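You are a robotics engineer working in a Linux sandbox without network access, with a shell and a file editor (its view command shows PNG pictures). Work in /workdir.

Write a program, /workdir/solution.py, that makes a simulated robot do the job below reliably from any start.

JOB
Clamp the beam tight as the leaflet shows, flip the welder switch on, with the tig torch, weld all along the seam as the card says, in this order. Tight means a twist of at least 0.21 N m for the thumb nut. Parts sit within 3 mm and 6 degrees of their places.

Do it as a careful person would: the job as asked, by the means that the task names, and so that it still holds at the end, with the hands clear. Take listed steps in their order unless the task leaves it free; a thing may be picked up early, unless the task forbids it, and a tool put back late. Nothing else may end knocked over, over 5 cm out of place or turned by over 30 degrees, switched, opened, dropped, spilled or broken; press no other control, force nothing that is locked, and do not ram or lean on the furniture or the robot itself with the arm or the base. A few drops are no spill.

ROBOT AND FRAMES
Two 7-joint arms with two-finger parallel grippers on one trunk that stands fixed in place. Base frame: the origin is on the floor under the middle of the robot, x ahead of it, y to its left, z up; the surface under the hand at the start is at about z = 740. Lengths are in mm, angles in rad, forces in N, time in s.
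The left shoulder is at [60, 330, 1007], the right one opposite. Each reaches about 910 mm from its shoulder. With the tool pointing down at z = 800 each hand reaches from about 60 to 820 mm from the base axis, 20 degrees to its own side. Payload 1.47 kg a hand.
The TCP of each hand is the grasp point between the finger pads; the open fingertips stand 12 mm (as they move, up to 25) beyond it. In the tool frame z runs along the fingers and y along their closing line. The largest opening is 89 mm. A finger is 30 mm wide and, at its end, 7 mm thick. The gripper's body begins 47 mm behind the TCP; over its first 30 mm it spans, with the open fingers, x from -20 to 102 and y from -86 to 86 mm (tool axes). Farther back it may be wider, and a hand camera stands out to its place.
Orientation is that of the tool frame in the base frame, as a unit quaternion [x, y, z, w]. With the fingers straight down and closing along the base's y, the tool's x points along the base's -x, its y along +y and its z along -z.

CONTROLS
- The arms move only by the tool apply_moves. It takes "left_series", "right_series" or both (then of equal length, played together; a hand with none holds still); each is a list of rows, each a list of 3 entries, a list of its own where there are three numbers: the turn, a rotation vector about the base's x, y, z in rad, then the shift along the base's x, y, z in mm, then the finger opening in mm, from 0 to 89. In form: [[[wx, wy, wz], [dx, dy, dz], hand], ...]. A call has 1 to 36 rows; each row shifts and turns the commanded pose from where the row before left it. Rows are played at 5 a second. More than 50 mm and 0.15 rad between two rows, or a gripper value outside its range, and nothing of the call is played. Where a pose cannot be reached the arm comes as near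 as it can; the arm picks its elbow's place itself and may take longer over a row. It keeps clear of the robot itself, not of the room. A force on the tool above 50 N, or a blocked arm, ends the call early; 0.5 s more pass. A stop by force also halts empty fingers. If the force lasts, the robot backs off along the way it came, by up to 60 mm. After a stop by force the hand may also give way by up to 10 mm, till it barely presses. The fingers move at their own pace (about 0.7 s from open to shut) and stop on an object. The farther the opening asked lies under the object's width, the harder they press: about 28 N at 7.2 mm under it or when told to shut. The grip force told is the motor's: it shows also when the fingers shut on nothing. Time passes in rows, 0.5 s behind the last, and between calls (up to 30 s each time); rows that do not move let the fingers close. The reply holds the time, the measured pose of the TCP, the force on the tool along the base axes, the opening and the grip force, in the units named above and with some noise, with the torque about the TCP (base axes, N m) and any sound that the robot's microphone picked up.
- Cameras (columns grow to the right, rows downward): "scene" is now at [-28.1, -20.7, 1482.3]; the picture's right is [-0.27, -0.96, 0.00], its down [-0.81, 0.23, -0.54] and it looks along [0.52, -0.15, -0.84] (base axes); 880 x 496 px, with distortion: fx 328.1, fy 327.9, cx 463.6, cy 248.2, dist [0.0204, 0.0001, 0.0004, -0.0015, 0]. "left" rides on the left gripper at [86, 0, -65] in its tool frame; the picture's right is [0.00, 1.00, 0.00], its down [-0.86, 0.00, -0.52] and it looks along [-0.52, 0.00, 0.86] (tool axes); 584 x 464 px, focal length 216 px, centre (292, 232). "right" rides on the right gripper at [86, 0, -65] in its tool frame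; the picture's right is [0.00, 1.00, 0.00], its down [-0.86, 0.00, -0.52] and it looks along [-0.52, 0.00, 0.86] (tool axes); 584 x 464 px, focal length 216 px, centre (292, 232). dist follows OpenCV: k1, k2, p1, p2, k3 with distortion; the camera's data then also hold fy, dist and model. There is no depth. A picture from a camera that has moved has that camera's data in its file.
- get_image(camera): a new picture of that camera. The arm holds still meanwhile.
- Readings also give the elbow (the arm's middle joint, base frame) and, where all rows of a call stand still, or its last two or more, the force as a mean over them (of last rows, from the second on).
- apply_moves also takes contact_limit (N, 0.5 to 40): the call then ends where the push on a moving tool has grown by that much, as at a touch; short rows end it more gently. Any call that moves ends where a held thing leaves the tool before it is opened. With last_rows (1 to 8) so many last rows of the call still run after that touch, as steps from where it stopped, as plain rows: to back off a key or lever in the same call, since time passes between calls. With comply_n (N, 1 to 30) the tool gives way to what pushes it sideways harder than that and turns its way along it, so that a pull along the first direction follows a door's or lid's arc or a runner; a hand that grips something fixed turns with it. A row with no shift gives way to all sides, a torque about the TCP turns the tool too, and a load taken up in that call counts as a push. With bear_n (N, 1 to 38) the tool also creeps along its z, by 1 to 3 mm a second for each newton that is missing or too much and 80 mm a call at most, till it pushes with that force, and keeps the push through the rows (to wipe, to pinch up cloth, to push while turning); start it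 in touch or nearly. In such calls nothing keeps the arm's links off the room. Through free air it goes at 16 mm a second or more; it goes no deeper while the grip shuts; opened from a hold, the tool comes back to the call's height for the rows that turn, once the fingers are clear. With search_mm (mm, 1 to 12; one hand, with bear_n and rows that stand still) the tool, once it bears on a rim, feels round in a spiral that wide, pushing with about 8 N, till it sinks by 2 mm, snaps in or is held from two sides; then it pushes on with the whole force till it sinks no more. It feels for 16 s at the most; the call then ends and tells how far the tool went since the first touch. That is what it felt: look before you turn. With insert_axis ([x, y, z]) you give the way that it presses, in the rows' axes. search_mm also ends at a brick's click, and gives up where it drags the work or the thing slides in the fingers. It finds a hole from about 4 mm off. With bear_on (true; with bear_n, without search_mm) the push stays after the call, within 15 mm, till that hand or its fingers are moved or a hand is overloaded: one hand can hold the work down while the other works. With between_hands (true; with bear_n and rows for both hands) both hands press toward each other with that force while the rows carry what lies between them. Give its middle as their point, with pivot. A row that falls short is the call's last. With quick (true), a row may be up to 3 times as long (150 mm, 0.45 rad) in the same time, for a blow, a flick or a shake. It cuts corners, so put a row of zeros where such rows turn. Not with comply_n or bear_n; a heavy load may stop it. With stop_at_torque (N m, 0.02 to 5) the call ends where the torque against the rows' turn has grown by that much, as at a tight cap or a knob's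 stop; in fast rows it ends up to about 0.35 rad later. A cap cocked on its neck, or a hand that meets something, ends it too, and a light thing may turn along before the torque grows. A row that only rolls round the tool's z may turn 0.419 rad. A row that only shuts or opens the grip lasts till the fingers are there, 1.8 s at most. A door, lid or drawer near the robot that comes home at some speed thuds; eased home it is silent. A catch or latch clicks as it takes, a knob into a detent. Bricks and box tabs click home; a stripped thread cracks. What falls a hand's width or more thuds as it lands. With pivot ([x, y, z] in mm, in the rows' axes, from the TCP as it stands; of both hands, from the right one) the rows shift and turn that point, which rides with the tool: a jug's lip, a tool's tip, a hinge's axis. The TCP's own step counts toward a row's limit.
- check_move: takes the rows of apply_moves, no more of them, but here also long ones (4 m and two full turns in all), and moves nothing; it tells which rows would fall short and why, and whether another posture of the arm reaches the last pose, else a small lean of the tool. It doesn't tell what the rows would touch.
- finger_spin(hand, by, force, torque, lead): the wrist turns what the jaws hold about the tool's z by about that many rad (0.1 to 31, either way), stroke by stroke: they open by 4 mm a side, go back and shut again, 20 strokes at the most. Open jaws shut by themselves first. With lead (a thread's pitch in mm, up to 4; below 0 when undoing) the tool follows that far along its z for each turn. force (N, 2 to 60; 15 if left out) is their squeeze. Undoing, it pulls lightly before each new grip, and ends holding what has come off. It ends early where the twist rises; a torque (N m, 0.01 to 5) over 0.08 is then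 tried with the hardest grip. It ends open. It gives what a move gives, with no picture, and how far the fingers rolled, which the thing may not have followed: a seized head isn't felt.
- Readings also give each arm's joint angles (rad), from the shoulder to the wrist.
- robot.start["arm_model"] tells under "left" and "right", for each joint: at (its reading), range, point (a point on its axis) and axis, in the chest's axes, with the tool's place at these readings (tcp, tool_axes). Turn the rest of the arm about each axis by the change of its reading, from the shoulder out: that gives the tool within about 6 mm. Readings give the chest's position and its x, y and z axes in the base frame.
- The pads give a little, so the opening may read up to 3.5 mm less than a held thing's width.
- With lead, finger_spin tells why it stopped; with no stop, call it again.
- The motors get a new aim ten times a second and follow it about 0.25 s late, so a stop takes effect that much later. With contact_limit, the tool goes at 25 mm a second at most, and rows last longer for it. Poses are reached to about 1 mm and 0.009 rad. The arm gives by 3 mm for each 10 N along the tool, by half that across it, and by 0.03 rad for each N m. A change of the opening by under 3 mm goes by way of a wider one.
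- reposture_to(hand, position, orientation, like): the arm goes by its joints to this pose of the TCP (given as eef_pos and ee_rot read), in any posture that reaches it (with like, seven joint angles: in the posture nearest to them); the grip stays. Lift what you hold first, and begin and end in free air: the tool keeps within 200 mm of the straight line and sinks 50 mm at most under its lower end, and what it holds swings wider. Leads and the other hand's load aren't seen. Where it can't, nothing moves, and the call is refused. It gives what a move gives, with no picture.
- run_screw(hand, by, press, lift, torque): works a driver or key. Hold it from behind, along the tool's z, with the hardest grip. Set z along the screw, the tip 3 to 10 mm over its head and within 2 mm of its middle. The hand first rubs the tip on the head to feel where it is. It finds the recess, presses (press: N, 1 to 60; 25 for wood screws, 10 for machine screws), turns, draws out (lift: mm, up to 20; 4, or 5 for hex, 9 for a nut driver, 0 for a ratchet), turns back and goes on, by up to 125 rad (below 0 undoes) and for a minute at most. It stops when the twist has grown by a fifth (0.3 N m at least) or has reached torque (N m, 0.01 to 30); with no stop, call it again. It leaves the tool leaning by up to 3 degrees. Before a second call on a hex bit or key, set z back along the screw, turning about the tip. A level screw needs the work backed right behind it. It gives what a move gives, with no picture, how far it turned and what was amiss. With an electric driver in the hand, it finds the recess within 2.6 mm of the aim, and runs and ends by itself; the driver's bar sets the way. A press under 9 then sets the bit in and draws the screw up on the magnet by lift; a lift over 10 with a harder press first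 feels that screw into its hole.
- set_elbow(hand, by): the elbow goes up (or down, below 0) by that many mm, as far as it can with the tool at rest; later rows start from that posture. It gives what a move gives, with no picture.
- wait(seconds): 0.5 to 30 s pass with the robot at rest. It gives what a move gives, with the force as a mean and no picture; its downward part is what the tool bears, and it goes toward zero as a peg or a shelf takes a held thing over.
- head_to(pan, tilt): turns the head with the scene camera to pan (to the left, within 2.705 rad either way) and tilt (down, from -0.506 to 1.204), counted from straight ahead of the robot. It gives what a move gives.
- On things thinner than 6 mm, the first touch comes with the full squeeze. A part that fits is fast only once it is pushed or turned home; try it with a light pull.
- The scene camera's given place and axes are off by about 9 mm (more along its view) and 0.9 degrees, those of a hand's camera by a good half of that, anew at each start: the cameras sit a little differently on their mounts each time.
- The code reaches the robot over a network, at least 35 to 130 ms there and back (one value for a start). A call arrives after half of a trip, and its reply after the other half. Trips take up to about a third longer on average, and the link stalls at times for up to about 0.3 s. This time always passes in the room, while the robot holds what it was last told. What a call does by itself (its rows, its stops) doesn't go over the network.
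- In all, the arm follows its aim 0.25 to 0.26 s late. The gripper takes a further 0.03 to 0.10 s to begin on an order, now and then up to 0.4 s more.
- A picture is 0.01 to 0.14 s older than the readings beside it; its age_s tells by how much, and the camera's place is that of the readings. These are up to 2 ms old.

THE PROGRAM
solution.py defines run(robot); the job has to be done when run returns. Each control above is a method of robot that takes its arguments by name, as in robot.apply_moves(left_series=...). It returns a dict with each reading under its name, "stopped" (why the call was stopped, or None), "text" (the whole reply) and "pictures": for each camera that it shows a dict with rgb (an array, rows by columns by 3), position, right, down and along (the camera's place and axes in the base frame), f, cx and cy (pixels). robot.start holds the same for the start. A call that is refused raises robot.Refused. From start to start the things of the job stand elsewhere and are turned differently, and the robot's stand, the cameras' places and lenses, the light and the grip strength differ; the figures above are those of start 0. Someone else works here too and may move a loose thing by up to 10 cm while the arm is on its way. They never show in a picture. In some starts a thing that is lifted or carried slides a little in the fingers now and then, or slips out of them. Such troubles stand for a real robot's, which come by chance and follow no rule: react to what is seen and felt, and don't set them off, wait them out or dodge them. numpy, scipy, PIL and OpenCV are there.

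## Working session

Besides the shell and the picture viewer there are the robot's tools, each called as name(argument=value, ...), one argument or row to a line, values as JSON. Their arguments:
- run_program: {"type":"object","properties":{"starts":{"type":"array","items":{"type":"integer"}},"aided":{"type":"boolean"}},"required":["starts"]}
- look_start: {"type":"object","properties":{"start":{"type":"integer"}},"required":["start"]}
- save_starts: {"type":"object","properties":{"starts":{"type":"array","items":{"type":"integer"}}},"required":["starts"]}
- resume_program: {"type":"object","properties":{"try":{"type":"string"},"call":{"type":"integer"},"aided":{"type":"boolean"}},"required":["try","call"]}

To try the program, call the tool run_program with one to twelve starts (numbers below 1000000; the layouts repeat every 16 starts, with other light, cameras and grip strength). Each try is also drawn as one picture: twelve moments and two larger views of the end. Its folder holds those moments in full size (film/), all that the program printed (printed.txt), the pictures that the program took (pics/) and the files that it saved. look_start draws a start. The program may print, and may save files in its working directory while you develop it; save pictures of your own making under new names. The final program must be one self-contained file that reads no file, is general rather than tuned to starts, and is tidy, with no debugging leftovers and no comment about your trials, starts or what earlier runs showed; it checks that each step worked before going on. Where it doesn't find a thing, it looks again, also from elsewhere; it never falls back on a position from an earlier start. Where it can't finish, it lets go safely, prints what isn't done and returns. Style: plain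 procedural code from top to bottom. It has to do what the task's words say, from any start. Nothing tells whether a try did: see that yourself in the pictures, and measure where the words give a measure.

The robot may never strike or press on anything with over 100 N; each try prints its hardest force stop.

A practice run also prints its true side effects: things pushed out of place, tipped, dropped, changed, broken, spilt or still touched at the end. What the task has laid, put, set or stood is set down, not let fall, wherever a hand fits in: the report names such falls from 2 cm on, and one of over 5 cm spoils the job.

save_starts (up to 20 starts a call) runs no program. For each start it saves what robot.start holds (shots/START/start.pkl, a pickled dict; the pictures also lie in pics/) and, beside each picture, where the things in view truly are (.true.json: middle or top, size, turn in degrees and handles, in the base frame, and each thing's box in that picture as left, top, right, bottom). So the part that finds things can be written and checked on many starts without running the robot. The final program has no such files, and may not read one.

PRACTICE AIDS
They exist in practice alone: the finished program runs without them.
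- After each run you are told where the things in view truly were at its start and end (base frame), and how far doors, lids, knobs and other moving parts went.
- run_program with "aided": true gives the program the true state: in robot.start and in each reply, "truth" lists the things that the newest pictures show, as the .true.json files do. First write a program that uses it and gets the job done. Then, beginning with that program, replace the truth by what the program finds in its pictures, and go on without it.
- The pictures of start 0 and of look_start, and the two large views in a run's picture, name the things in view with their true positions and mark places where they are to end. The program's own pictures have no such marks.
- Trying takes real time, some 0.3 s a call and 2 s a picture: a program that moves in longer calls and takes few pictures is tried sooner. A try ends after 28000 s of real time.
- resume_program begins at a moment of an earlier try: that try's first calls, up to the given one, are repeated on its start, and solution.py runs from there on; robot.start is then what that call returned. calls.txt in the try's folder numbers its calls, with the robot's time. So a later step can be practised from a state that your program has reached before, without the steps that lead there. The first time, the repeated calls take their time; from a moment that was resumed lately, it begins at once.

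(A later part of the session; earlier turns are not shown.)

```bash
cd /workdir && cat src/08*.py
```

```text
# ---------------------------------------------------------------- choosing a grasp

def grasps(kind):
    """Ways to hold a thing across its width, as poses of the tool in its frame, and what each costs."""
    pad = filled_box(pose((finger_length(SIZE[kind][1]) - 10) * UP), (30, 0, 20), 1.0)
    offsets = {"tube": (0, -12, 12, -23, 23), "strap": (0, -5, 5)}.get(kind, (0,))
    frames, costs = [], []
    for pitch, offset in itertools.product(np.radians(range(-50, 51, 10)), offsets):
        frame = pose(turn=(0, pitch, 0)) @ FINGERS_DOWN
        x, _, z = mapped(frame, pad).T
        top = z.min() + GRIP_DEPTH[kind]
        frames.append(shifted(frame, (offset - x[z <= top].mean(), 0, SIZE[kind][2] / 2 - top)))
        costs.append(abs(pitch) + 3 * pitch ** 2 + abs(offset) / 30)
    return np.array(frames), np.array(costs)


def stand_ins(kind, frame, leeway):
    """Poses that serve for the given one, by the part's symmetry or a turn within the leeway, and their costs."""
    yaws = np.radians(range(0, 360, 30 if kind == "nut" else 180))
    changes = list(itertools.product(yaws, (0, -0.5, 0.5, -1, 1) if any(leeway) else (0,)))
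    frames = [frame @ pose(turn=yaw * UP) @ pose(turn=share * np.array(leeway)) for yaw, share in changes]
    return np.array(frames), np.array([3 + 3 * abs(share) if share else 0 for _, share in changes])


def rate_grasps(hand, frames, holds, opening, points, room):
    """The cost and the hand's winding for each grasp (rows) of the part at each pose (columns)."""
    goals = (frames @ holds[:, None]).reshape(-1, 4, 4)
    windings = winding(hand, goals, postures(hand, goals)[0][:, 6])
    return pose_costs(hand, goals, opening, points, room).reshape(len(holds), -1), windings.reshape(len(holds), -1)


def plan_move(part, source, target):
    """The cheapest way for one hand to take the part from the source pose to the target pose."""
    kind, points, plans = part.kind, obstacles(part), []
    holds, hold_costs = grasps(kind)
    sources, source_costs = stand_ins(kind, source, (0, 0, 0.4 * (kind in ("run-off piece", "strap"))))
    targets, target_costs = stand_ins(kind, target, (0.26 * (kind == "tube"), 0, 0))
    for hand in HANDS:
        leaving, winding_after = rate_grasps(hand, targets, holds, SIZE[kind][1] + 7, points, 3)
        for margin in (22, 10) if np.isfinite(leaving).any() else ():
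            taking, winding_before = rate_grasps(hand, sources, holds, SIZE[kind][1] + margin, points, 8)
            spin = np.abs(winding_after[:, None] - winding_before[..., None])
            costs = (hold_costs[:, None, None] + (taking + source_costs)[..., None] + (leaving + target_costs)[:, None]
                     + 0.15 * spin + 30 * (spin > 2) * (kind == "tube") + (margin < 22) + 0.7 * S.parked[hand])
            h, s, t = np.unravel_index(costs.argmin(), costs.shape)
            plans.append(SimpleNamespace(part=part, hand=hand, grasp=holds[h], source=sources[s], target=targets[t],
                                         opening=SIZE[kind][1] + margin, cost=costs.min(), final=True))
    return min(plans, key=lambda plan: plan.cost, default=SimpleNamespace(cost=math.inf))


def plan_next_move(part, target):
    """A move to the target; where that is awkward, a move to a spot on the jig from which it is easy."""
    best = plan_move(part, part.pose, target)
    if best.cost > 8 and part.kind != "tube":
        for y, yaw in itertools.product((-168, -62, 62, 168), (0, math.pi / 2)):
            spot = on_jig(0, y, ground_height(0, y) + SIZE[part.kind][2] / 2, yaw)
            plan = plan_move(part, part.pose, spot)
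            plan.final = False
            plan.cost += 3 + (plan_move(part, spot, target).cost if plan.cost < best.cost else 0)
            best = min(best, plan, key=lambda option: option.cost)
    if best.cost == math.inf:
        raise RuntimeError(f"a {part.kind} is out of reach")
    return best


# ---------------------------------------------------------------- taking, carrying and letting go

def backed_off(frame):
    return frame @ pose(-55 * UP)


def holding(plan):
    return abs(width(plan.hand) - SIZE[plan.part.kind][1]) < 4


def close_on(plan):
    """From just above it, put the fingers round the thing and shut them. True if they hold it."""
    hand, goal = plan.hand, plan.source @ plan.grasp
    play(hand, [goal @ pose(-28 * UP)], step=15)
    if play(hand, [goal], step=4, contact_limit=6):
        grip(hand, 0)
        if holding(plan):
            S.held = plan
            return True
        grip(hand, plan.opening)
    play(hand, [backed_off(goal)], step=15)
    return False


def take(plan):
    """Go to the thing, see that it is still there, and grip it. True if the hand holds it.

    A tube is too long and shiny to be judged from close by; it is weighed in the hand instead.
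    """
    hand, part = plan.hand, plan.part
    if not travel(hand, backed_off(plan.source @ plan.grasp), plan.opening):
        return False
    if part.kind != "tube":
        seen, score = fit_part([look(hand)], part.kind, part.pose)
        shift, turn = step_between(part.pose, seen)
        if score < 0.45 or length(shift) > 8 or length(turn) > 0.15:
            return False
        plan.source, part.pose = stepped(plan.source, shift, turn), seen
    return close_on(plan)


def balanced(plan):
    """Whether the held tube's weight hangs where its middle is thought to be."""
    torque = np.mean([command("wait", seconds=0.5)[plan.hand + "_wrist_torque"] for _ in range(4)], 0)
    middle = tool(plan.hand)[:3, 3] + 1000 * np.cross(torque, UP) / TUBE_WEIGHT
    return holding(plan) and abs((middle - held_pose(plan)[:3, 3]) @ held_pose(plan)[:3, 0]) < 9


def carry(plan, goal):
    """Carry the held thing to above that pose, no higher than the way needs. True if it got there."""
    hand, kind, points = plan.hand, plan.part.kind, obstacles(plan.part)

    def clear(frame):
        held = frame @ inverse(plan.grasp)
        return (mapped(held, corners(SIZE[kind]))[:, 2].min() > S.jig[2, 3] + 35
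                and room_round(kind, held, points) > 9 and clearance(frame, width(hand), points) > 9)

    way = np.array([S.aim[hand]] + way_between(hand, S.aim[hand], goal @ plan.grasp))
    for frame in way:
        while not clear(frame):
            frame[2, 3] += 3
    way[:, 2, 3] = maximum_filter1d(way[:, 2, 3], 3)
    arrived = play(hand, way[:1], step=12) and play(hand, way[1:])
    return holding(plan) and (arrived or not S.now["stopped"] and play(hand, way[-1:]))


def held_pose(plan):
    return tool(plan.hand) @ inverse(plan.grasp)


def let_go(plan):
    """Open the fingers a little and draw the hand back."""
    plan.part.pose, S.held = held_pose(plan), None
    grip(plan.hand, SIZE[plan.part.kind][1] + 7)
    play(plan.hand, [backed_off(S.aim[plan.hand])], step=14)


# ---------------------------------------------------------------- seating the parts

def lower(plan, start, slack):
    """Feel the part down from that high over its target, searching round where it lands short. True once it is down."""
    hand, goal = plan.hand, plan.target @ plan.grasp
    play(hand, [shifted(goal, start * UP)], step=5, contact_limit=6)
    for _ in range(4):
        feel(hand, (goal[2, 3] - S.aim[hand][2, 3] - 9) * UP, 5, speed=10)
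        if tool(hand)[2, 3] - goal[2, 3] < slack or not holding(plan):
            return holding(plan)
        command("apply_moves", **{hand + "_series": [row(0 * UP, 0 * UP, 0)] * 2},
                bear_n=6, search_mm=4, insert_axis=[0, 0, -1])
        S.aim[hand] = tool(hand)
        play(hand, [shifted(S.aim[hand], 2.5 * UP)])
    return False


def seat_run_off_piece(plan):
    """Down between the locators, then out against the end stop, which leaves the tubes all the room there is."""
    outward = S.jig[:3, 1] * np.sign(in_jig(plan.target)[1])
    plan.target = shifted(plan.target, -2 * outward)
    if not lower(plan, 17, 7):
        return False
    play(plan.hand, [shifted(S.aim[plan.hand], 1.5 * UP)])
    feel(plan.hand, 4 * outward, 3, speed=4)
    feel(plan.hand, -3 * UP, 3, speed=4)
    return True


def seat_tube(plan):
    """One end first, against its run-off piece; then level, over to the far side, and down."""
    hand, side, across = plan.hand, SIDE[plan.hand], S.jig[:3, 0]
    toward_end = side * S.jig[:3, 1]
    level = shifted(plan.target, 5 * UP - 3 * across)
    raised_middle = shifted(level, (52.5 - in_jig(level)[2]) * UP - 8 * toward_end)
    slanted = stepped(raised_middle, 0 * UP, -0.07 * side * across) @ plan.grasp
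    above = shifted(slanted, (S.aim[hand][2, 3] - slanted[2, 3]) * UP)
    if not balanced(plan) or not play(hand, [above, slanted], step=5, turn_step=0.025, contact_limit=5):
        return False
    if not feel(hand, 20 * toward_end, 2.5, speed=6):
        return False
    level = shifted(level, ((S.aim[hand] - slanted)[:3, 3] @ toward_end - 9.6) * toward_end)
    play(hand, [level @ plan.grasp], step=3, turn_step=0.01, contact_limit=8)
    if feel(hand, 6 * across, 3, speed=4):
        play(hand, [shifted(S.aim[hand], -0.4 * across)])
    feel(hand, (plan.target[2, 3] - held_pose(plan)[2, 3] - 5) * UP, 6)
    return held_pose(plan)[2, 3] - plan.target[2, 3] < 7


def seat(plan):
    """Put the held part on its target. True if it went all the way down."""
    kind = plan.part.kind
    if not plan.final:
        return lower(plan, 5, 8)
    if kind == "run-off piece":
        return seat_run_off_piece(plan)
    if kind == "tube":
        return seat_tube(plan)
    return lower(plan, STUD_TOP + 3 - in_jig(plan.target)[2] + SIZE[kind][2] / 2, 4.5 if kind == "nut" else 8)


def tube_lies_home(plan):
    """Press on the tube's middle with the fingertips: its top must be at the beam's height."""
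    hand, over = plan.hand, plan.target @ plan.grasp
    tips = mapped(over, corners((30, 16, 0)) + finger_length(2) * UP)
    touching = shifted(over, (S.jig[2, 3] + BEAM_TOP - tips[:, 2].min()) * UP)
    grip(hand, 2)
    touched = play(hand, [shifted(touching, 28 * UP)], step=15) and feel(hand, -37 * UP, 5, speed=12)
    home = touched and abs(tool(hand)[2, 3] - touching[2, 3]) < 4
    play(hand, [shifted(S.aim[hand], 5 * UP), backed_off(touching)], step=20)
    return home


def lies_home(plan, place):
    """Whether the part that was let go is seen, or felt, to be in its place."""
    kind = plan.part.kind
    if kind == "tube":
        return tube_lies_home(plan)
    seen, score = fit_part([look(plan.hand)], kind, place)
    shift, turn = step_between(place, seen)
    return score > 0.4 and length(shift) < 2.8 and length(turn) < math.radians(5)


def put_back(plan):
    """Set a part that can't be seated down where it lay, so that it can be taken afresh."""
    if holding(plan) and carry(plan, plan.source):
        feel(plan.hand, (plan.source[2, 3] - held_pose(plan)[2, 3] - 9) * UP, 5, speed=15)
    let_go(plan)


def install(kind, place, release_height=0.0):
    """Bring the handier of the loose parts of that kind to its place, letting go that high over it."""
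    target = shifted(place, release_height * UP)
    loose = [part for part in S.parts if part.kind == kind and not part.done]
    part = min(loose, key=lambda one: plan_move(one, one.pose, target).cost + length((one.pose - place)[:3, 3]) / 200)
    for _ in range(8):
        plan = plan_next_move(part, target)
        if not take(plan):
            find_again(part)
        elif not (carry(plan, plan.target) and seat(plan)):
            put_back(plan)
            find_again(part)
        else:
            let_go(plan)
            if not plan.final:
                part.pose = plan.target
            elif lies_home(plan, place):
                part.pose, part.done = place, True
                return
            else:
                find_again(part)
    raise RuntimeError(f"a {kind} won't go into its place")


def lay_in_parts():
    """The parts in the leaflet's order. The second tube leaves no room for a finger, so it slides down the last bit."""
    for y in (-213.4, 213.4):
        install("run-off piece", on_jig(0, y, 24.5))
    install("tube", on_jig(13.0, 0, 24.5, math.pi / 2))
    install("tube", on_jig(-12.4, 0, 24.5, math.pi / 2), GRIP_DEPTH["tube"] + 0.5)
    for x in (STUD_X, -STUD_X):
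        install("strap", on_jig(x, 0, STRAP_TOP - SIZE["strap"][2] / 2))
    for x in (STUD_X, -STUD_X):
        install("nut", on_jig(x, 0, THREAD_START + SIZE["nut"][2] / 2))
```

```bash
cd /workdir && cat src/09*.py src/10*.py; cat dev/log.py dev/drop.py dev/sub.py build.sh
```

```text
# ---------------------------------------------------------------- the thumb nuts

def clockwise_arc(start, centre, angle, turn_step, lead=0.0):
    """Poses that turn the tool about the vertical through the centre, sinking by the lead for each turn."""
    count = max(1, math.ceil(abs(angle) / turn_step))
    return [shifted(turned(start, -part * UP, centre), -lead * part / (2 * math.pi) * UP)
            for part in angle * np.arange(1, count + 1) / count]


def turn_clockwise(hand, centre, angle, turn_step, torque, lead=0.0):
    """Turn the hand by the angle, or till the torque has grown that much. Returns how far it went."""
    start, before = S.aim[hand], winding(hand, tool(hand), joints(hand)[6])
    if play(hand, clockwise_arc(start, centre, angle, turn_step, lead), turn_step=0.41, stop_at_torque=torque):
        return angle
    rough = before - winding(hand, tool(hand), joints(hand)[6])
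    return rough + wrapped(lean_and_heading(start)[1] - lean_and_heading(tool(hand))[1] - rough)


def plan_strokes(nut):
    """The hand, grasp and first heading that give the nut the longest comfortable stroke."""
    (holds, hold_costs), step, plans = grasps("nut"), math.pi / 16, []
    frames = np.array([nut.pose @ pose(turn=-index * step * UP) for index in range(32)])
    for hand in HANDS:
        ratings = rate_grasps(hand, frames, holds, 40, obstacles(nut), 2)
        for hold, hold_cost, costs, windings in zip(holds, hold_costs, *ratings):
            goes_on = (np.maximum(costs, np.roll(costs, -1)) < 2.5) & (np.abs(windings - np.roll(windings, -1)) < 0.5)
            for first in np.flatnonzero(goes_on & ~np.roll(goes_on, 1)):
                stroke = step * np.roll(goes_on, -first).argmin()
                plans.append(SimpleNamespace(part=nut, hand=hand, grasp=hold, source=frames[first], opening=40,
                                             stroke=stroke, cost=10 / stroke + hold_cost + 0.3 * S.parked[hand]))
    if not plans:
        raise RuntimeError("a thumb nut is out of reach")
    return min(plans, key=lambda plan: plan.cost)


def tighten(nut):
    """Spin the nut down stroke by stroke, then twist it slowly till it bears the torque twice running.

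    Where the pads slide round the nut before that, the torque is eased, but never below the least allowed.
    """
    plan, centre = plan_strokes(nut), nut.pose[:3, 3]
    hand, pace = plan.hand, 0.4 if plan.grasp[2, 2] < -0.999 else 0.14
    if not (travel(hand, backed_off(plan.source @ plan.grasp), plan.opening) and close_on(plan)):
        raise RuntimeError("a thumb nut can't be gripped")
    stops, total, torque = 0, 0.0, FULL_TORQUE
    while holding(plan) and total < 60:
        if stops:
            angle = turn_clockwise(hand, centre, min(plan.stroke, 1.4), 0.04, torque)
        else:
            angle = turn_clockwise(hand, centre, plan.stroke, pace, 0.16, THREAD_PITCH)
        total += max(angle, 0.3)
        if "torque" in str(S.now["stopped"]):
            stops += 1
        elif stops:
            stops, torque = 0, max(LEAST_TORQUE, 0.85 * torque)
        if stops == 3:
            break
        height = max(STRAP_TOP, THREAD_START - THREAD_PITCH * total / (2 * math.pi)) + SIZE["nut"][2] / 2
        plan.source = shifted(plan.source, (height - in_jig(plan.source)[2]) * UP)
        grip(hand, plan.opening)
        play(hand, clockwise_arc(S.aim[hand], centre, -angle, pace) + [plan.source @ plan.grasp], turn_step=0.41)
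        grip(hand, 0)
    let_go(plan)
    if stops < 3 or THREAD_PITCH * total / (2 * math.pi) < (THREAD_START - STRAP_TOP) / 2:
        raise RuntimeError("a thumb nut won't come down tight")


def tighten_nuts():
    for nut in [part for part in S.parts if part.kind == "nut"]:
        tighten(nut)


# ---------------------------------------------------------------- the switch

def switch_heading(view):
    """Which way the white line on top of the switch's bar points, from the jig's x axis."""
    lines = np.array([[(x, y, SIZE["switch"][2] / 2) for x in range(8, 16)] for y in (0, -3.5, 3.5)])
    headings = np.radians(np.arange(-180, 180, 2))
    points = np.array([mapped(pose(S.switch.pose[:3, 3], (yaw_of(S.jig) + heading) * UP), lines) for heading in headings])
    blue = sampled(view.rgb[..., 2], project(view, points)).mean(2)
    return headings[gaussian_filter1d(blue[:, 0] - blue[:, 1:].max(1), 2, mode="wrap").argmax()]


def switch_on():
    """Turn the bar a quarter turn, so that its mark points from OFF on the left to ON on the right."""
    upright = pose(S.switch.pose[:3, 3], yaw_of(S.jig) * UP)
    plan = plan_next_move(S.switch, upright)
    hand, middle = plan.hand, plan.target
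    for _ in range(4):
        if not travel(hand, backed_off(middle @ plan.grasp), 45):
            continue
        heading = switch_heading(look(hand))
        if abs(heading + math.pi / 4) < 0.15:
            return
        plan.source, plan.opening = middle @ pose(turn=heading * UP), 45
        if play(hand, [backed_off(plan.source @ plan.grasp)]) and close_on(plan):
            turn_clockwise(hand, middle[:3, 3], heading + math.pi / 4 + 0.12, 0.05, 0.3)
            let_go(plan)
            S.switch.pose = upright
    raise RuntimeError("the switch won't turn to ON")


# ---------------------------------------------------------------- the weld

def torch_on_seam(y, height, attitude):
    """The torch's pose with its tip that high over the seam.

    Its attitude (heading, pitch, roll) is the given one at the left end and eases to upright at the right.
    """
    upright = np.array([math.pi / 2, 0, 0])
    angles = upright + (attitude - upright) * (y + SEAM_END) / (2 * SEAM_END)
    return S.jig @ pose((0.4, y, BEAM_TOP + height), Rotation.from_euler("ZYX", angles).as_rotvec()) @ pose(-TORCH_TIP)


def plan_weld():
    """The hand, grasp and attitude that take the torch from its rest all along the seam with the least strain."""
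    points, (holds, hold_costs), plans = obstacles(S.torch), grasps("torch"), []
    attitudes = np.radians(list(itertools.product(range(40, 91, 10), (0, -5), range(-24, 25, 8))))
    frames = np.array([S.torch.pose] + [torch_on_seam(SEAM_END, 0, attitude) for attitude in attitudes])
    for hand in HANDS:
        costs, windings = rate_grasps(hand, frames, holds, 42, points, 8)
        costs = (costs[:, :1] + costs[:, 1:] + hold_costs[:, None] + np.abs(attitudes - [math.pi / 2, 0, 0]) @ [2, 4, 3]
                 + 2 * S.parked[hand] + np.where(np.abs(windings[:, 1:] - windings[:, :1]) < math.pi, 0, np.inf))
        plans += [SimpleNamespace(part=S.torch, hand=hand, grasp=holds[h], source=S.torch.pose, opening=42,
                                  attitude=attitudes[a], cost=costs[h, a]) for h, a in np.argwhere(np.isfinite(costs))]
    tall = points[points[:, 2] > S.jig[2, 3] + BEAM_TOP + 3]
    for plan in sorted(plans, key=lambda plan: plan.cost):
        way = np.array([torch_on_seam(y, 0, plan.attitude) for y in np.linspace(SEAM_END, -SEAM_END, 21)])
        if pose_costs(plan.hand, way @ plan.grasp, 20, points, 8).max() < 4 and all(room_round("torch", frame, tall) > 2 for frame in way):
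            return plan
    raise RuntimeError("the torch can't reach along the seam")


def handle_end(plan):
    """Where along the held torch its camera sees the handle's rear edge, a step from dark to lighter."""
    view, along = look(plan.hand), np.arange(-68, -40, 0.25)
    points = mapped(view.tool @ inverse(plan.grasp), [[(x, y, 9) for y in range(-4, 5)] for x in along])
    shade = sampled(view.rgb, project(view, points)).mean((1, 2))
    return along[gaussian_filter1d(shade, 4, order=1, mode="nearest").argmax()]


def carry_torch(plan, goal):
    """Carry the torch to above that pose, and allow for how far it slid along the fingers. True if it got there."""
    if not carry(plan, goal):
        return False
    slide = handle_end(plan) - plan.handle_end
    if abs(slide) > 3:
        plan.grasp = pose((-slide, 0, 0)) @ plan.grasp
    return holding(plan)


def run_bead(plan, start, end):
    """Touch the tip on the seam, lift it to strike the arc, follow the seam without a stop, and lift away.

    A pause between calls would be a stop, so all of it is one call. Its rows last long enough because
    the idle hand moves too, and under a contact limit no hand goes faster than 25 mm a second.
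    """
    hand, idle = plan.hand, OTHER[plan.hand]
    ready = torch_on_seam(start, 7, plan.attitude)
    if not (carry_torch(plan, ready) and play(hand, [ready @ plan.grasp], step=3, contact_limit=2)):
        return
    if not feel(hand, -17 * UP, 1.5, speed=2.5):
        return
    touch = in_jig(held_pose(plan) @ pose(TORCH_TIP))[2] - BEAM_TOP
    height = np.clip(ARC_LENGTH, touch + 4.6, touch + 5.7)
    count = math.ceil((start - end) / 11.75)
    way = [S.aim[hand]] + [torch_on_seam(y, height, plan.attitude) @ plan.grasp for y in np.linspace(start, end, count + 1)]
    way.append(shifted(way[-1], 25 * UP))
    stride = 25 * (start - end) / count / WELDING_SPEED
    strides = [0] + [stride if index % 4 < 2 else -stride for index in range(count)] + [0]
    command("apply_moves", contact_limit=8, last_rows=1,
            **{hand + "_series": [row(*step_between(a, b), 0) for a, b in zip(way, way[1:])],
               idle + "_series": [row(dz * UP, 0 * UP, S.opening[idle]) for dz in strides]})
    S.aim = {one: tool(one) for one in HANDS}


def put_torch_back(plan):
    plan.target = plan.source
    seated = carry_torch(plan, plan.target) and lower(plan, 16, 7)
    let_go(plan)
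    seen, score = fit_part([look(plan.hand)], "torch", plan.target)
    if not (seated and score > 0.4 and length((seen - plan.target)[:3, 3]) < 10):
        raise RuntimeError("the torch isn't back in its rest")
    S.torch.pose = seen


def bead_width(views, y):
    """How wide the bright, copper-coloured band on the seam is at that place, judged against the tubes beside it."""
    points = mapped(S.jig, [[(x, y + dy, BEAM_TOP) for dy in range(-3, 4)] for x in np.arange(-12, 12, 0.3)])
    showing = nearest_views(views, points.mean((0, 1)))
    if not showing:
        raise RuntimeError("the bead can't be looked over")
    profile = sampled(showing[0].rgb, project(showing[0], points)).mean(1)
    red, _, blue = (profile[20:60] / (1 + np.median(np.r_[profile[:18], profile[-18:]], 0))).T
    return 0.3 * ((red > 0.6) & (red > 1.18 * blue)).sum()


def unwelded_stretches():
    """The stretches of the seam, each from its left end to its right, where the bead is thin or missing."""
    views = []
    for y in (-135, 0, 135):
        target = on_jig(0, y, BEAM_TOP)[:3, 3]
        views += look_at(nearer_hand(target), target, 170, yaw_of(S.jig) + math.pi)
    widths = np.array([bead_width(views, y) for y in np.arange(SEAM_END - 5, -SEAM_END, -10)])
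    wanting = widths < np.clip(0.5 * np.percentile(widths, 85), 1.6, 2.6)
    return (SEAM_END - 10 * np.flatnonzero(np.diff(np.r_[0, wanting, 0]))).reshape(-1, 2).tolist()


def weld():
    """Weld from left to right, look the bead over, and go back to any stretch that was missed."""
    stretches = [(SEAM_END, -SEAM_END)]
    for _ in range(4):
        plan = plan_weld()
        if not take(plan):
            S.torch.pose = search("the torch", find_torch, [], S.torch.pose[:3, 3] + 150 * S.jig[:3, 1])
            continue
        plan.handle_end = handle_end(plan)
        for start, end in stretches:
            run_bead(plan, start - 1.5, end - 0.5)
        put_torch_back(plan)
        stretches = unwelded_stretches()
        if not stretches:
            return
    raise RuntimeError("the bead has gaps")
# ---------------------------------------------------------------- the job

def begin(robot):
    S.robot, S.now = robot, robot.start
    S.arm, S.chest = robot.start["arm_model"], np.array(robot.start["chest position"], float)
    S.bias = dict.fromkeys(HANDS, 0 * UP)
    S.aim = {hand: tool(hand) for hand in HANDS}
    S.opening = dict.fromkeys(HANDS, WIDE_OPEN)
    S.parked = dict.fromkeys(HANDS, False)
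    S.mount = dict.fromkeys(HANDS + ("scene",), np.eye(4))
    S.jig = pose(BENCH_HEIGHT * UP)
    S.parts, S.held = [], None
    S.fixtures = {hand: np.concatenate([ring(75, z) + shoulder(hand) for z in range(-260, 80, 20)]) for hand in HANDS}


def stand_clear():
    """Set down whatever is still held, and take both hands away."""
    if S.held:
        feel(S.held.hand, -150 * UP, 5, speed=20)
        let_go(S.held)
    for hand in HANDS:
        park(hand)


def run(robot):
    begin(robot)
    steps = [("finding the things", survey), ("laying the parts in the jig", lay_in_parts),
             ("tightening the thumb nuts", tighten_nuts), ("switching the welder on", switch_on),
             ("welding the seam", weld)]
    try:
        while steps:
            steps[0][1]()
            steps.pop(0)
        print("The beam is clamped tight, the welder is on and the seam is welded.")
    except (RuntimeError, robot.Refused) as trouble:
        print(f"Stopped because {trouble}. Not done: {', '.join(name for name, _ in steps)}.")
    stand_clear()
import pickle as _pk, time as _tm, traceback as _tb
np.set_printoptions(precision=2, suppress=True, linewidth=200)
D = SimpleNamespace(n=0, depth=0, truth=None, stack=[], log=None, rec=None)
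def _s(v):
    if isinstance(v, np.ndarray) and v.shape == (4, 4):
        w = Rotation.from_matrix(v[:3, :3]).as_euler('ZYX', degrees=True) if v[2, 2] > 0 else np.degrees(np.r_[lean_and_heading(v)[1], lean_and_heading(v)[0][:2]])
        return '<%.1f %.1f %.1f|%.1f %.1f %.1f>' % (*(in_jig(v) if abs(v[2, 3]) > 400 else v[:3, 3]), *w)
    if isinstance(v, np.ndarray): return str(v) if v.size < 12 else 'arr'
    if isinstance(v, (float, np.floating)): return '%.2f' % v
    if isinstance(v, SimpleNamespace):
        return 'V%s' % getattr(v, 'n', '') if hasattr(v, 'rgb') else '{' + ' '.join(_s(x) for k, x in vars(v).items() if k in ('kind', 'pose', 'hand', 'take', 'leave', 'cost', 'score')) + '}'
    if isinstance(v, (list, tuple)): return '[' + ' '.join(_s(x) for x in v[:9]) + (' ..]' if len(v) > 9 else ']')
    return 'fn' if callable(v) else str(v)
def say(*a): print('%6.1f' % S.now['time'], ' ' * D.depth, *[_s(x) for x in a], flush=True, file=D.log)
def _trace(name):
    f = globals().get(name)
    if not f: return
    def g(*a, **k):
        D.depth += 1; D.stack.append(name); t = _tm.process_time()
        try: r = f(*a, **k)
        finally: D.depth -= 1; D.stack.pop()
        t = _tm.process_time() - t
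        say(name, *a, '->', r, '(cpu %.1f)' % t if t > 1.5 else '')
        return r
    globals()[name] = g
_make_view = make_view
def make_view(camera, picture):
    v = _make_view(camera, picture); v.n = D.n; D.n += 1
    d = dict(vars(v)); d['rgb'] = cv2.imencode('.png', v.rgb.astype(np.uint8))[1]; d['free'] = None
    d.update(width=width(camera) if camera in HANDS else 0, truth=D.truth, jig=S.jig, mount=dict(S.mount), stack=list(D.stack), time=S.now['time'],
             parts=[{k: x for k, x in vars(p).items() if not isinstance(x, SimpleNamespace)} for p in S.parts])
    _pk.dump(d, open('v%03d.pkl' % v.n, 'wb'))
    return v
class _Spy:
    def __init__(s, r): s.r = r; s.start = r.start; s.Refused = r.Refused; D.truth = r.start.get('truth'); s.n = 0
    def __getattr__(s, name):
        def g(**k):
            s.n += 1
            if S.now['time'] > LIMIT: raise KeyError('time limit')
            try: r = getattr(s.r, name)(**k)
            except s.Refused as e:
                say('REFUSED', name, str(e)[:200]); raise
            D.truth = r.get('truth', D.truth)
            if name != 'get_image':
                hp = getattr(S, 'held', None)
                _pk.dump(dict(n=s.n, name=name, k=k, stack=list(D.stack), held=hp and (hp.part.kind, hp.hand, hp.grasp), aim=dict(S.aim), r={x: y for x, y in r.items() if x not in ('pictures', 'text')}), D.rec); D.rec.flush()
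                ex = [l.split('; the commanded')[0].replace('the force on the tool changed by as much as was asked', 'CONTACT')[:170] for l in r['text'].split('\n') if not l.startswith(('left_', 'right_', 'chest', 'head', 'time', 'left joints', 'right joints'))]
                h = k.get('hand') or ('left' if 'left_series' in k else 'right')
                if ex and name != 'check_move': print('%6.1f' % r['time'], ' ' * D.depth, '#%d' % s.n, ex, 'F', r[h + '_wrist_force'], 'T', r[h + '_wrist_torque'], 'w', r[h + '_grip_width'], 'at', np.array(r[h + '_eef_pos']) - S.jig[:3, 3], *(('q', np.array(r[h + '_joint angles'])) if 'CONTACT' not in str(ex) else ()), flush=True, file=D.log)
            return r
        return g
_run = run
def run(robot):
    t = _tm.time(); D.log = open('log.txt', 'w'); D.rec = open('rec.pkl', 'wb')
    for name in TRACE.split(): _trace(name)
    try: (globals().get('trial') or _run)(_Spy(robot))
    except Exception: print(_tb.format_exc())
    print('END robot time', S.now['time'], 'calls', S.robot.n, 'views', D.n, 'real', round(_tm.time() - t), 'wall', _tm.strftime('%H:%M:%S'))
LIMIT = 1300
TRACE = 'fit_mounts_and_jig find_switch find_torch find_pair find_again plan_next_move take close_on balanced handle_end put_back carry lower seat lies_home plan_strokes tighten switch_heading plan_weld run_bead put_torch_back unwelded_stretches'
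_play = play
DROP = SimpleNamespace(rng=None, done=[])
def play(hand, poses, **k):
    if D.stack and D.stack[-1] == 'carry' and len(poses) > 1 and sum(p is S.held.part for p in DROP.done) < DROPS.get(S.held.part.kind, 0):
        DROP.rng = DROP.rng or np.random.default_rng(int(abs(sum(S.now['left_wrist_force']) * 1000 + S.now['time'] * 10)))
        DROP.done.append(S.held.part)
        way = [S.aim[hand]] + list(poses) + [poses[-1]] * 5
        i = int(DROP.rng.integers(0, len(poses) + 1))
        rows = [row(*step_between(a, b), 0 if j < i else 50) for j, (a, b) in enumerate(zip(way[:i + 5], way[1:]))]
        command("apply_moves", **{hand + "_series": rows[:36]})
        S.aim[hand] = tool(hand)
        command("wait", seconds=1.0)
        say('DROP', S.held.part.kind, i, len(poses), held_pose(S.held))
        return False
    return _play(hand, poses, **k)
DROPS = {'run-off piece': 1, 'tube': 1, 'strap': 1, 'nut': 1}
def sub(f,a,b,n=1):
    import glob
    if not f.endswith('.py'): f=glob.glob(f'/workdir/src/{f}*.py')[0]
    s=open(f).read(); assert a in s,('MISSING',f,a[:80]); assert n==0 or s.count(a)==n,('COUNT',s.count(a),a[:80]); open(f,'w').write(s.replace(a,b))
def put(f,name,text):
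    import glob,re
    f=glob.glob(f'/workdir/src/{f}*.py')[0]; s=open(f).read()
    m=re.search(r'^def %s\(.*?(?=\n\n\n|\Z)'%name,s,re.S|re.M); assert m,name
    open(f,'w').write(s[:m.start()]+text.strip('\n')+(s[m.end():] or '\n') if text else s[:m.start()]+s[m.end():].lstrip('\n'))
#!/bin/bash
# build.sh [tail files]: joins src/*.py (and any dev tails) into solution.py
cd /workdir; python3 - "$@" <<'P'
import sys,glob
parts=[open(f).read().rstrip()+'\n' for f in sorted(glob.glob('src/[0-9]*.py'))+sys.argv[1:]]
open('solution.py','w').write('\n\n'.join(parts))
P
python3 -m py_compile solution.py && wc -l solution.py
```

```bash
cd /workdir && cat src/06*.py; cat dev/lib.py dev/lg dev/strip.py dev/tplan.py; ls runs | tail -15; ls runs/014_start13
```

```text
# ---------------------------------------------------------------- the jig and the cameras

def match_locators(view):
    """The jig pose that puts most locators on blue patches of the view, and how many it does."""
    patches = on_level(view, blobs(mask_of(view, "blue"), 6), 20)[:, :2]
    patches = patches[length(patches) < 1300]
    best, pattern = (0, S.jig), np.array(LOCATORS)[:, :2]
    for yaw in np.radians(np.arange(-90, 90, 1.5)) if len(patches) else ():
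        spread = pattern @ pose(turn=yaw * UP)[:2, :2].T
        middles = (patches[:, None] - spread).reshape(-1, 2)
        misses = length(middles[:, None, None] + spread[:, None] - patches).min(2)
        scores = (1 - (misses / 16) ** 2).clip(0).sum(1)
        if scores.max() > best[0]:
            best = scores.max(), pose([*middles[scores.argmax()], BENCH_HEIGHT], yaw * UP)
    return best


def best_match(views):
    return max((match_locators(view) for view in views), key=lambda match: match[0])


def find_jig():
    """Find the jig roughly, in the first pictures or else with the arms aside and the head turned."""
    score, jig = best_match([make_view(camera, picture) for camera, picture in S.now["pictures"].items()])
    for pan in (0, 0.5, -0.5):
        if score > 5.5:
            break
        park("left")
        park("right")
        command("head_to", pan=pan, tilt=0.95)
        score, jig = match_locators(make_view("scene", S.robot.get_image(camera="scene")["pictures"]["scene"]))
    if score <= 5.5:
        raise RuntimeError("the jig isn't in sight")
    set_jig(jig)


def set_jig(jig):
    """Take that pose for the jig, and keep the hands off it and off the leaflet and card that lean back behind it."""
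    S.jig = jig
    boxes = [((0, 0, PLATE_TOP), (144, 490, 0))] + [((x, y, 23), (2 * a - 2, 2 * b - 2, 3)) for x, y, a, b in LOCATORS]
    for side in (-1, 1):
        boxes += [((side * STUD_X, 0, 45), (7, 7, 40)), ((side * 62, 0, 31), (12, 37, 22))]
    for z in range(0, 270, 18):
        boxes += [((205 + 0.75 * z, 355, z), (0, 440, 0)), ((236 + 0.75 * z, -60, z), (0, 320, 0))]
    S.fixtures["jig"] = np.concatenate([filled_box(on_jig(*middle), size) for middle, size in boxes])


def locator_shapes():
    levels = ((PLATE_TOP, 0), (22.3, 0), (25, 2.2))
    return [np.array([(x + i * (a - chamfer), y + j * (b - chamfer), z) for z, chamfer in levels
                      for i in (-1, 1) for j in (-1, 1)]) for x, y, a, b in LOCATORS]


def fit_mounts_and_jig(views):
    """Fit the cameras' seats on the hands and the jig's pose to the locators. Returns the error in pixels."""
    shapes, rough = locator_shapes(), best_match(views[:4])[1]
    spreads = np.array([8, 8, 8, 0.02, 0.02, 0.02] * 2 + [30, 30, 0.1, 2])

    def adopt(values):
        for hand, seat in zip(HANDS, values[:12].reshape(2, 2, 3)):
            S.mount[hand] = pose(*seat)
        return rough @ pose((values[12], values[13], 0), values[14] * UP)

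    def patch_errors(values, pairs):
        jig = adopt(values)
        return np.concatenate([project(view, mapped(jig, point)) - patch for view, point, patch in pairs] + [values / spreads])

    def outline_errors(values, found):
        jig, widening = adopt(values), values[15]
        return np.concatenate([edge_errors(view, edges, jig) - widening for view, edges in found] + [values / spreads])

    values = np.zeros(len(spreads))
    for reach in (24, 10):
        jig, pairs = adopt(values), []
        for view in views:
            patches = blobs(mask_of(view, "blue"), 25)
            for patch, place in zip(patches, on_level(view, patches, 19)):
                point = min((shape.mean(0) for shape in shapes), key=lambda middle: length(mapped(jig, middle) - place))
                if length(mapped(jig, point) - place) < reach:
                    pairs.append((view, point, patch))
        if sum(view.camera == views[-1].camera for view, _, _ in pairs) < 10:
            return math.inf
        values = least_squares(patch_errors, values, args=(pairs,), loss="soft_l1", x_scale=spreads).x
    for span in (3, 1.5):
        jig, found = adopt(values), []
        for view in views:
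            mask_gripper(view)
            points, normals = (np.concatenate(part) for part in zip(*(outline(view, shape, jig) for shape in shapes)))
            found.append((view, edges_near(view, points, normals, jig, "blue", span)))
        result = least_squares(outline_errors, values, args=(found,), loss="soft_l1", f_scale=0.3, x_scale=spreads)
        values = result.x
    set_jig(adopt(values))
    return np.median(np.abs(result.fun))


def calibrate(hand, views):
    """Add views of this hand's half of the jig from all round, which fix the jig's pose and the camera's seat."""
    side, quarter = SIDE[hand], SIDE[hand] * math.pi / 2
    first = ((0, 190, 240, 0), (-70, 290, 290, -quarter), (0, 165, 135, -quarter),
             (130 * side, 60, 310, math.pi), (0, 60, 240, quarter), (0, 165, 135, quarter))
    further = ((0, 200, 260, math.pi), (0, 80, 260, 0), (0, 160, 300, quarter))
    for stations in (first, further):
        for x, y, distance, heading in stations:
            views += look_at(hand, on_jig(x, side * y, 20)[:3, 3], distance, yaw_of(S.jig) + heading)
        if sum(view.camera == hand for view in views) >= 4 and fit_mounts_and_jig(views) < 0.4:
            return
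    raise RuntimeError(f"the {hand} camera's pictures of the jig don't agree")
import glob,pickle,json,time,sys
exec(''.join(open(f).read()+'\n\n' for f in sorted(glob.glob('/workdir/src/[0-9]*.py'))))
np.set_printoptions(precision=2,suppress=True,linewidth=200)
def start(s):
    st=pickle.load(open(f'/workdir/shots/{s}/start.pkl','rb')); begin(SimpleNamespace(start=st)); return st
def truths(s):
    T={}
    for f in glob.glob(f'/workdir/shots/{s}/pics/*.true.json'):
        d=json.load(open(f)); d=d if isinstance(d,list) else d.get('things',d)
        for t in d: T[(t['name'],tuple(t['centre']))]=t
    return list(T.values())
KIND={'clamp strap':'strap','long box tube':'tube','run-off piece':'run-off piece','thumb nut':'nut'}
def tpose(t): return pose(t['centre'],np.radians(t['yaw']+(90 if t['name']=='clamp strap' else 0))*UP)
def rundir(r): return '/workdir/runs/%03d_start%d'%r
def loadv(r,n):
    d=pickle.load(open(f'{rundir(r)}/v{n:03d}.pkl','rb'))
    if not hasattr(S,'now'): start(r[1]%16)
    S.jig=d['jig']; S.mount=d['mount']; S.now=dict(S.now); S.now[d['camera']+'_grip_width']=d['width']
    g=d['given']; S.now[d['camera']+'_eef_pos']=d.get('tool',g)[:3,3]; v=make_view(d['camera'],dict(rgb=cv2.imdecode(d['rgb'],1),f=d['focal'],cx=d['centre'][0]+.5,cy=d['centre'][1]+.5,right=g[:3,0],down=g[:3,1],along=g[:3,2],position=g[:3,3]))
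    v.d=d; v.n=n; v.truth=d['truth']; return v
def nviews(r): return len(glob.glob(rundir(r)+'/v???.pkl'))
def show(ims,cols=3,labels=None,z=1,out='/workdir/v/a.png'):
    from mont import mont
    ims=[(i.rgb if hasattr(i,'rgb') else i).clip(0,255).astype(np.uint8) for i in ims]
    ims=[np.dstack([i]*3) if i.ndim==2 else i[...,::-1].copy() for i in ims]
    if z!=1: ims=[cv2.resize(i,None,fx=z,fy=z,interpolation=cv2.INTER_CUBIC if z>1 else cv2.INTER_AREA) for i in ims]
    mont(ims,out,min(cols,len(ims)),labels)
def overlay(v,shape,T,colour=None,r=30,z=6,span=2,img=None,c=None):
    c=(project(v,T[:3,3]) if c is None else np.array(c)).round().astype(int); im=cv2.getRectSubPix((v.rgb if img is None else img).clip(0,255).astype(np.uint8),(2*r+1,2*r+1),(float(c[0]),float(c[1])))
    im=cv2.resize(im,None,fx=z,fy=z,interpolation=cv2.INTER_NEAREST if z>3 else cv2.INTER_CUBIC); f=lambda p:tuple(((p-c+r+.5)*z).astype(int).tolist())
    if shape is not None:
        P,N=outline(v,shape,T) if not isinstance(shape,tuple) else shape
        for p in project(v,mapped(T,P)): cv2.circle(im,f(p),1,(0,255,255),-1)
        if colour:
            for p in edges_near(v,P,N,T,colour,span)[2]: cv2.circle(im,f(p),1,(255,255,0),-1)
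    return im
def world(s):
    """S filled in from the truth of a saved start"""
    start(s); T=[]
    for k in [x for x in list(range(32))+[44,60,76,92] if x%16==s%16]:
        for t in truths(k):
            if not any(t['name']==u['name'] and length(np.array(t['centre'])-u['centre'])<15 for u in T): T.append(t)
    j=[t for t in T if t['name']=='beam jig'][0]; set_jig(pose([*j['centre'][:2],740]))
    S.parts=[SimpleNamespace(kind=KIND[t['name']],pose=tpose(t),done=False) for t in T if t['name'] in KIND]
    for p in S.parts: p.pose[2,3]=740+SIZE[p.kind][2]/2
    set_switch(on_jig(-65,-440,48)); set_torch(on_jig(-78,-325,76,np.pi))
    S.parked={'left':False,'right':True}
def recs(r):
    f=open(rundir(r)+'/rec.pkl','rb'); R=[]
    while True:
        try: R.append(pickle.load(f))
        except EOFError: return R
def rtool(r,h): return pose(r[h+'_eef_pos'],Rotation.from_quat(r[h+'_ee_rot']).as_rotvec())
def tjig(s): return pose([*[t for t in truths(s%16) if t['name']=='beam jig'][0]['centre'][:2],740])
def tnear(truth,kind,p):
    T=[t for t in truth or [] if KIND.get(t['name'],'torch' if t['name']=='tig torch' else '')==kind]
    return min(T,key=lambda t:length(np.array(t['centre'])-p)) if T else None
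def setparts(v):
    S.parts=[SimpleNamespace(**p) for p in v.d['parts']]; set_jig(v.d['jig'])
    for p in list(S.parts):
        if p.kind=='torch': S.parts.remove(p); set_torch(p.pose)
        if p.kind=='switch': S.parts.remove(p); set_switch(shifted(p.pose,-10*UP))
def stacks(r): return [(n,pickle.load(open(f'{rundir(r)}/v{n:03d}.pkl','rb'))['stack']) for n in range(nviews(r))]
#!/bin/bash
# lg run start : shortened log
cat /workdir/runs/$(printf %03d $1)_start$2/log.txt | sed -E "s/\{(left|right) [0-9.]+\}//; s/\['stopped in row ([0-9]+) \((left|right) hand\): /r\1 /; s/'\]//; s/ 0\.0 0\.0>/>/g; s/the torque grew by the amount asked/TORQUE/" | cut -c1-${3:-150}
from lib import *
def strips(run,starts):
    ims=[];lab=[]
    for s in starts:
        V=[loadv((run,s),n) for n,st in stacks((run,s)) if 'unwelded_stretches' in st][-3:]
        if not V: continue
        y,x=np.meshgrid(np.arange(215,-215,-0.3),np.arange(12,-12,-0.3)); P=mapped(S.jig,np.stack([x,y,0*x+37],-1))
        d=np.array([abs(P[...,1]-v.given[1,3])+1e4*(1-sampled(v.free,project(v,P))) for v in V]).argmin(0)
        im=np.choose(d[...,None],[sampled(v.rgb,project(v,P)) for v in V]); ims.append(im); lab.append(str(s))
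    return ims,lab
if __name__=='__main__':
    ims,lab=strips(int(sys.argv[1]),[int(d.split('start')[1]) for d in sorted(glob.glob('/workdir/runs/%03d_start*'%int(sys.argv[1])))])
    show(ims,1,lab)
    for im,l in zip(ims,lab) if len(sys.argv)>2 else ():
        b=cv2.blur(im,(17,1))[:,58:-58:33]; c=(b[...,0]-b[...,2])/(b.sum(-1)+20); c-=np.median(np.r_[c[:18],c[-18:]],0)
        print(l,'peak',(100*c[20:60].max(0)).astype(int),'\n  width',(0.3*(c[20:60]>0.045).sum(0)).round().astype(int))
import lib
from lib import *
def install(kind,place,release_height=0.):
    target=shifted(place,release_height*UP); t=time.time()
    loose=[p for p in S.parts if p.kind==kind and not p.done]
    if not loose: print('   none',kind); return
    part=min(loose,key=lambda one: plan_move(one,one.pose,target).cost+length((one.pose-place)[:3,3])/200)
    for _ in range(3):
        try: p=plan_next_move(part,target)
        except RuntimeError as e: print('FAIL',e,end=' '); break
        pitch=np.degrees(np.arcsin(-p.grasp[0,2]))
        sk=np.degrees(wrapped(yaw_of(p.source)-yaw_of(part.pose),np.pi)) if kind!='nut' else 0; roll=np.degrees(np.arccos(p.target[2,2].clip(-1,1)))
        print('%s%s %.1f p%d'%(kind[:2],p.hand[0].upper(),p.cost,round(pitch))+(' x%d'%p.grasp[0,3] if kind=='tube' else '')+(' sk%d'%sk if abs(sk)>1 else '')+(' ro%d'%roll if roll>1 else '')+(' narrow' if p.opening-SIZE[kind][1]<20 else '')+('' if p.final else ' via%d'%in_jig(p.target)[1]),end=' | ')
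        S.parked={p.hand:False,OTHER[p.hand]:True}; part.pose=p.target
        if p.final: break
    part.pose=place; part.done=True
lib.install=install
for s in map(int,sys.argv[1:]):
    world(s); t=time.time(); print(s,end=': '); lay_in_parts(); print('%.0fs'%(time.time()-t))
013_start4
013_start6
013_start9
014_start12
014_start13
014_start14
014_start15
014_start16
014_start18
014_start25
014_start26
014_start3
014_start5
014_start7
014_start8
calls.txt
film
film.png
log.txt
pics
printed.txt
rec.pkl
solution.py
v000.pkl
v001.pkl
v002.pkl
v003.pkl
v004.pkl
v005.pkl
v006.pkl
v007.pkl
v008.pkl
v009.pkl
v010.pkl
v011.pkl
v012.pkl
v013.pkl
v014.pkl
v015.pkl
v016.pkl
v017.pkl
v018.pkl
v019.pkl
v020.pkl
v021.pkl
v022.pkl
v023.pkl
v024.pkl
v025.pkl
v026.pkl
v027.pkl
v028.pkl
v029.pkl
v030.pkl
v031.pkl
v032.pkl
v033.pkl
v034.pkl
v035.pkl
v036.pkl
v037.pkl
v038.pkl
v039.pkl
v040.pkl
v041.pkl
v042.pkl
v043.pkl
v044.pkl
v045.pkl
v046.pkl
v047.pkl
v048.pkl
v049.pkl
v050.pkl
v051.pkl
v052.pkl
v053.pkl
v054.pkl
v055.pkl
v056.pkl
v057.pkl
v058.pkl
v059.pkl
v060.pkl
v061.pkl
v062.pkl
v063.pkl
v064.pkl
v065.pkl
v066.pkl
v067.pkl
v068.pkl
v069.pkl
v070.pkl
```

```bash
cd /workdir && dev/lg 014 13 220 | tail -60
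```

```text
cat: /workdir/runs/012_start13/log.txt: No such file or directory
```

View /workdir/start0/pics/000_scene.png

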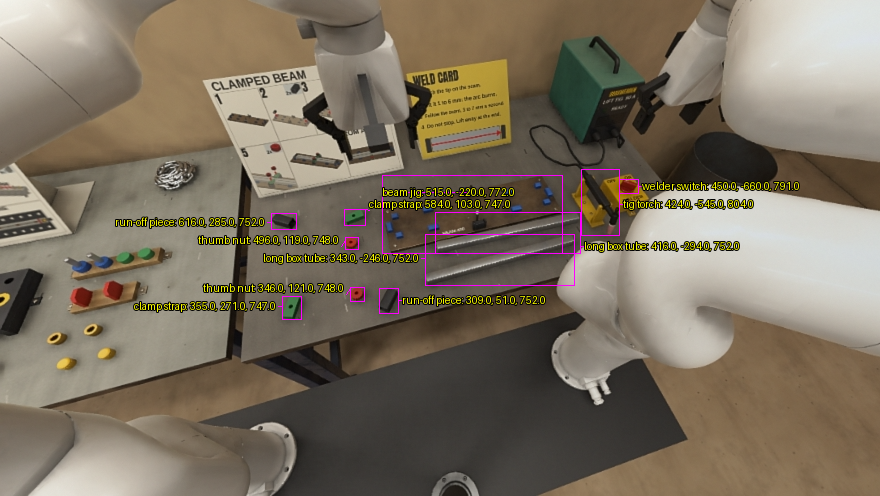

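```bash
cd /workdir && dev/lg 14 13 220 | tail -48; dev/lg 14 16 200 | tail -28
```

```text
 812.2  take  -> True 
 813.4  handle_end  -> -55.75 
 818.2   carry  <0.4 81.0 101.3|90.0> -> True 
 819.3   handle_end  -> -55.75 
 826.2   #432 r25 CONTACT F [0.0, -0.4, -1.5] T [-0.01, -0.06, -0.1] w 20.1 at [ -0.05  80.77 106.8 ]
 827.4   #433 ['left hand out of reach, approached as far as the arm can: row 2 (row 2: the arm is stretched; short by 40.0 mm and 0.0 rad) F [-0.4, 0.8, -0.3] T [0.0, -0.01, 0.04] w 35.7 at [-313.55  824.27  581.7 ] q [
 827.4  run_bead  188.50 149.50 -> None 
 829.7   carry  <0.4 -49.0 101.3|90.0> -> True 
 830.8   handle_end  -> -56.25 
 837.5   #439 r24 CONTACT F [0.6, 1.1, -1.6] T [0.09, 0.0, -0.02] w 20.1 at [  0.15 -46.83 106.6 ]
 838.8   #440 ['left hand out of reach, approached as far as the arm can: row 2 (row 2: the arm is stretched; short by 40.0 mm and 0.0 rad) F [-0.2, 0.1, -0.2] T [0.01, 0.03, -0.01] w 35.7 at [-313.85  823.97  582.1 ] q 
 838.8  run_bead  58.50 49.50 -> None 
 841.2   carry  <0.4 -159.0 101.3|90.0> -> True 
 842.3   handle_end  -> -56.25 
 848.2   #446 r20 CONTACT F [-0.9, 0.7, -1.5] T [0.08, 0.06, 0.06] w 20.1 at [   1.95 -160.33  108.5 ]
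 849.5   #447 ['left hand out of reach, approached as far as the arm can: row 2 (row 2: the arm is stretched; short by 53.0 mm and 0.0 rad) F [-0.1, 0.8, -0.8] T [-0.03, 0.01, -0.01] w 35.7 at [-313.85  823.77  582.2 ] q
 849.5  run_bead  -51.50 -200.50 -> None 
 853.4   carry  <-79.9 -326.2 76.0|-179.9> -> True 
 854.5   handle_end  -> -55.75 
 858.6    #453 r12 CONTACT F [0.2, 0.6, 1.0] T [-0.02, 0.06, 0.01] w 20.1 at [ -79.55 -325.83   91.4 ]
 858.6   lower  16 7 -> True 
 862.2  put_torch_back  -> None 
 871.3  unwelded_stretches -> [[170.00 160.00] [70.00 60.00] [-70.00 -200.00]] 
 871.3  plan_weld ->  
 882.5   close_on  -> True 
 882.5  take  -> True 
 883.6  handle_end  -> -53.25 
 888.5   carry  <0.4 61.0 101.3|90.0> -> True 
 889.6   handle_end  -> -53.25 
 895.9   #482 r22 CONTACT F [-1.3, -0.8, -1.6] T [0.0, -0.02, 0.09] w 20.2 at [  0.35  60.47 106.2 ]
 897.0   #483 ['left hand out of reach, approached as far as the arm can: row 2 (row 2: the arm is stretched; short by 39.0 mm and 0.0 rad) F [-0.5, -0.1, -0.9] T [0.01, -0.02, -0.02] w 35.7 at [-313.85  823.77  582.1 ] 
 897.0  run_bead  168.50 159.50 -> None 
 899.3   carry  <0.4 -39.0 101.3|90.0> -> True 
 900.4   handle_end  -> -53.50 
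 907.4   #489 r26 CONTACT F [0.0, -0.2, -1.8] T [0.03, 0.01, 0.07] w 20.2 at [  0.05 -38.43 106.  ]
 908.6   #490 ['left hand out of reach, approached as far as the arm can: row 2 (row 2: the arm is stretched; short by 38.0 mm and 0.0 rad) F [0.5, 0.0, -0.4] T [0.02, 0.03, 0.01] w 35.7 at [-314.05  823.57  582.2 ] q [-
 908.6  run_bead  68.50 59.50 -> None 
 911.7   carry  <0.4 -179.0 101.3|90.0> -> True 
 912.8   handle_end  -> -53.75 
 919.7   #496 r26 CONTACT F [-0.2, 0.0, -1.4] T [0.06, -0.07, -0.08] w 20.2 at [   0.55 -178.73  106.4 ]
 921.0   #497 ['left hand out of reach, approached as far as the arm can: row 2 (row 2: the arm is stretched; short by 51.0 mm and 0.0 rad) F [-0.1, -0.3, 0.0] T [-0.01, 0.02, 0.01] w 35.7 at [-314.55  823.07  582.8 ] q 
 921.0  run_bead  -71.50 -200.50 -> None 
 924.9   carry  <-78.8 -325.7 76.0|-180.0> -> True 
 926.1   handle_end  -> -55.00 
 929.4    #503 r8 CONTACT F [-0.2, 0.2, -1.4] T [-0.02, 0.01, 0.01] w 20.2 at [ -78.35 -325.73   97.5 ]
 929.4   lower  16 7 -> True 
 933.0  put_torch_back  -> None 
 942.1  unwelded_stretches -> [[-70.00 -200.00]] 
 766.1  plan_weld ->  
 774.8   close_on  -> True 
 774.8  take  -> True 
 775.9  handle_end  -> -58.25 
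 780.8   carry  <0.4 91.0 101.3|90.0> -> True 
 781.9   handle_end  -> -59.00 
 787.8   #453 r20 CONTACT F [1.0, 0.5, -1.3] T [0.02, -0.01, -0.04] w 20.1 at [  0.36  90.03 109.3 ]
 857.2  run_bead  198.50 -200.50 -> None 
 861.1   carry  <-78.7 -324.9 76.0|-180.0> -> True 
 862.5   handle_end  -> -58.25 
 866.6    #460 r11 CONTACT F [1.0, -0.3, -0.3] T [-0.01, -0.04, 0.02] w 20.1 at [ -77.34 -324.87   92.7 ]
 866.6   lower  16 7 -> True 
 870.1  put_torch_back  -> None 
 879.3  unwelded_stretches -> [[200.00 190.00]] 
 879.3  plan_weld ->  
 892.3   close_on  -> True 
 892.3  take  -> True 
 893.4  handle_end  -> -57.75 
 898.7   carry  <0.4 91.0 101.3|90.0> -> True 
 899.8   handle_end  -> -58.25 
 906.2   #489 r23 CONTACT F [0.1, -0.3, -0.8] T [-0.01, -0.02, 0.03] w 20.0 at [  0.46  91.03 107.9 ]
 909.6  run_bead  198.50 189.50 -> None 
 914.0   carry  <-76.1 -324.4 76.0|180.0> -> True 
 915.1   handle_end  -> -57.75 
 919.1    #496 r11 CONTACT F [-0.2, 0.8, 0.5] T [0.0, 0.05, -0.01] w 20.0 at [ -75.94 -325.17   91.7 ]
 919.1   lower  16 7 -> True 
 922.7  put_torch_back  -> None 
 932.0  unwelded_stretches -> [] 
```

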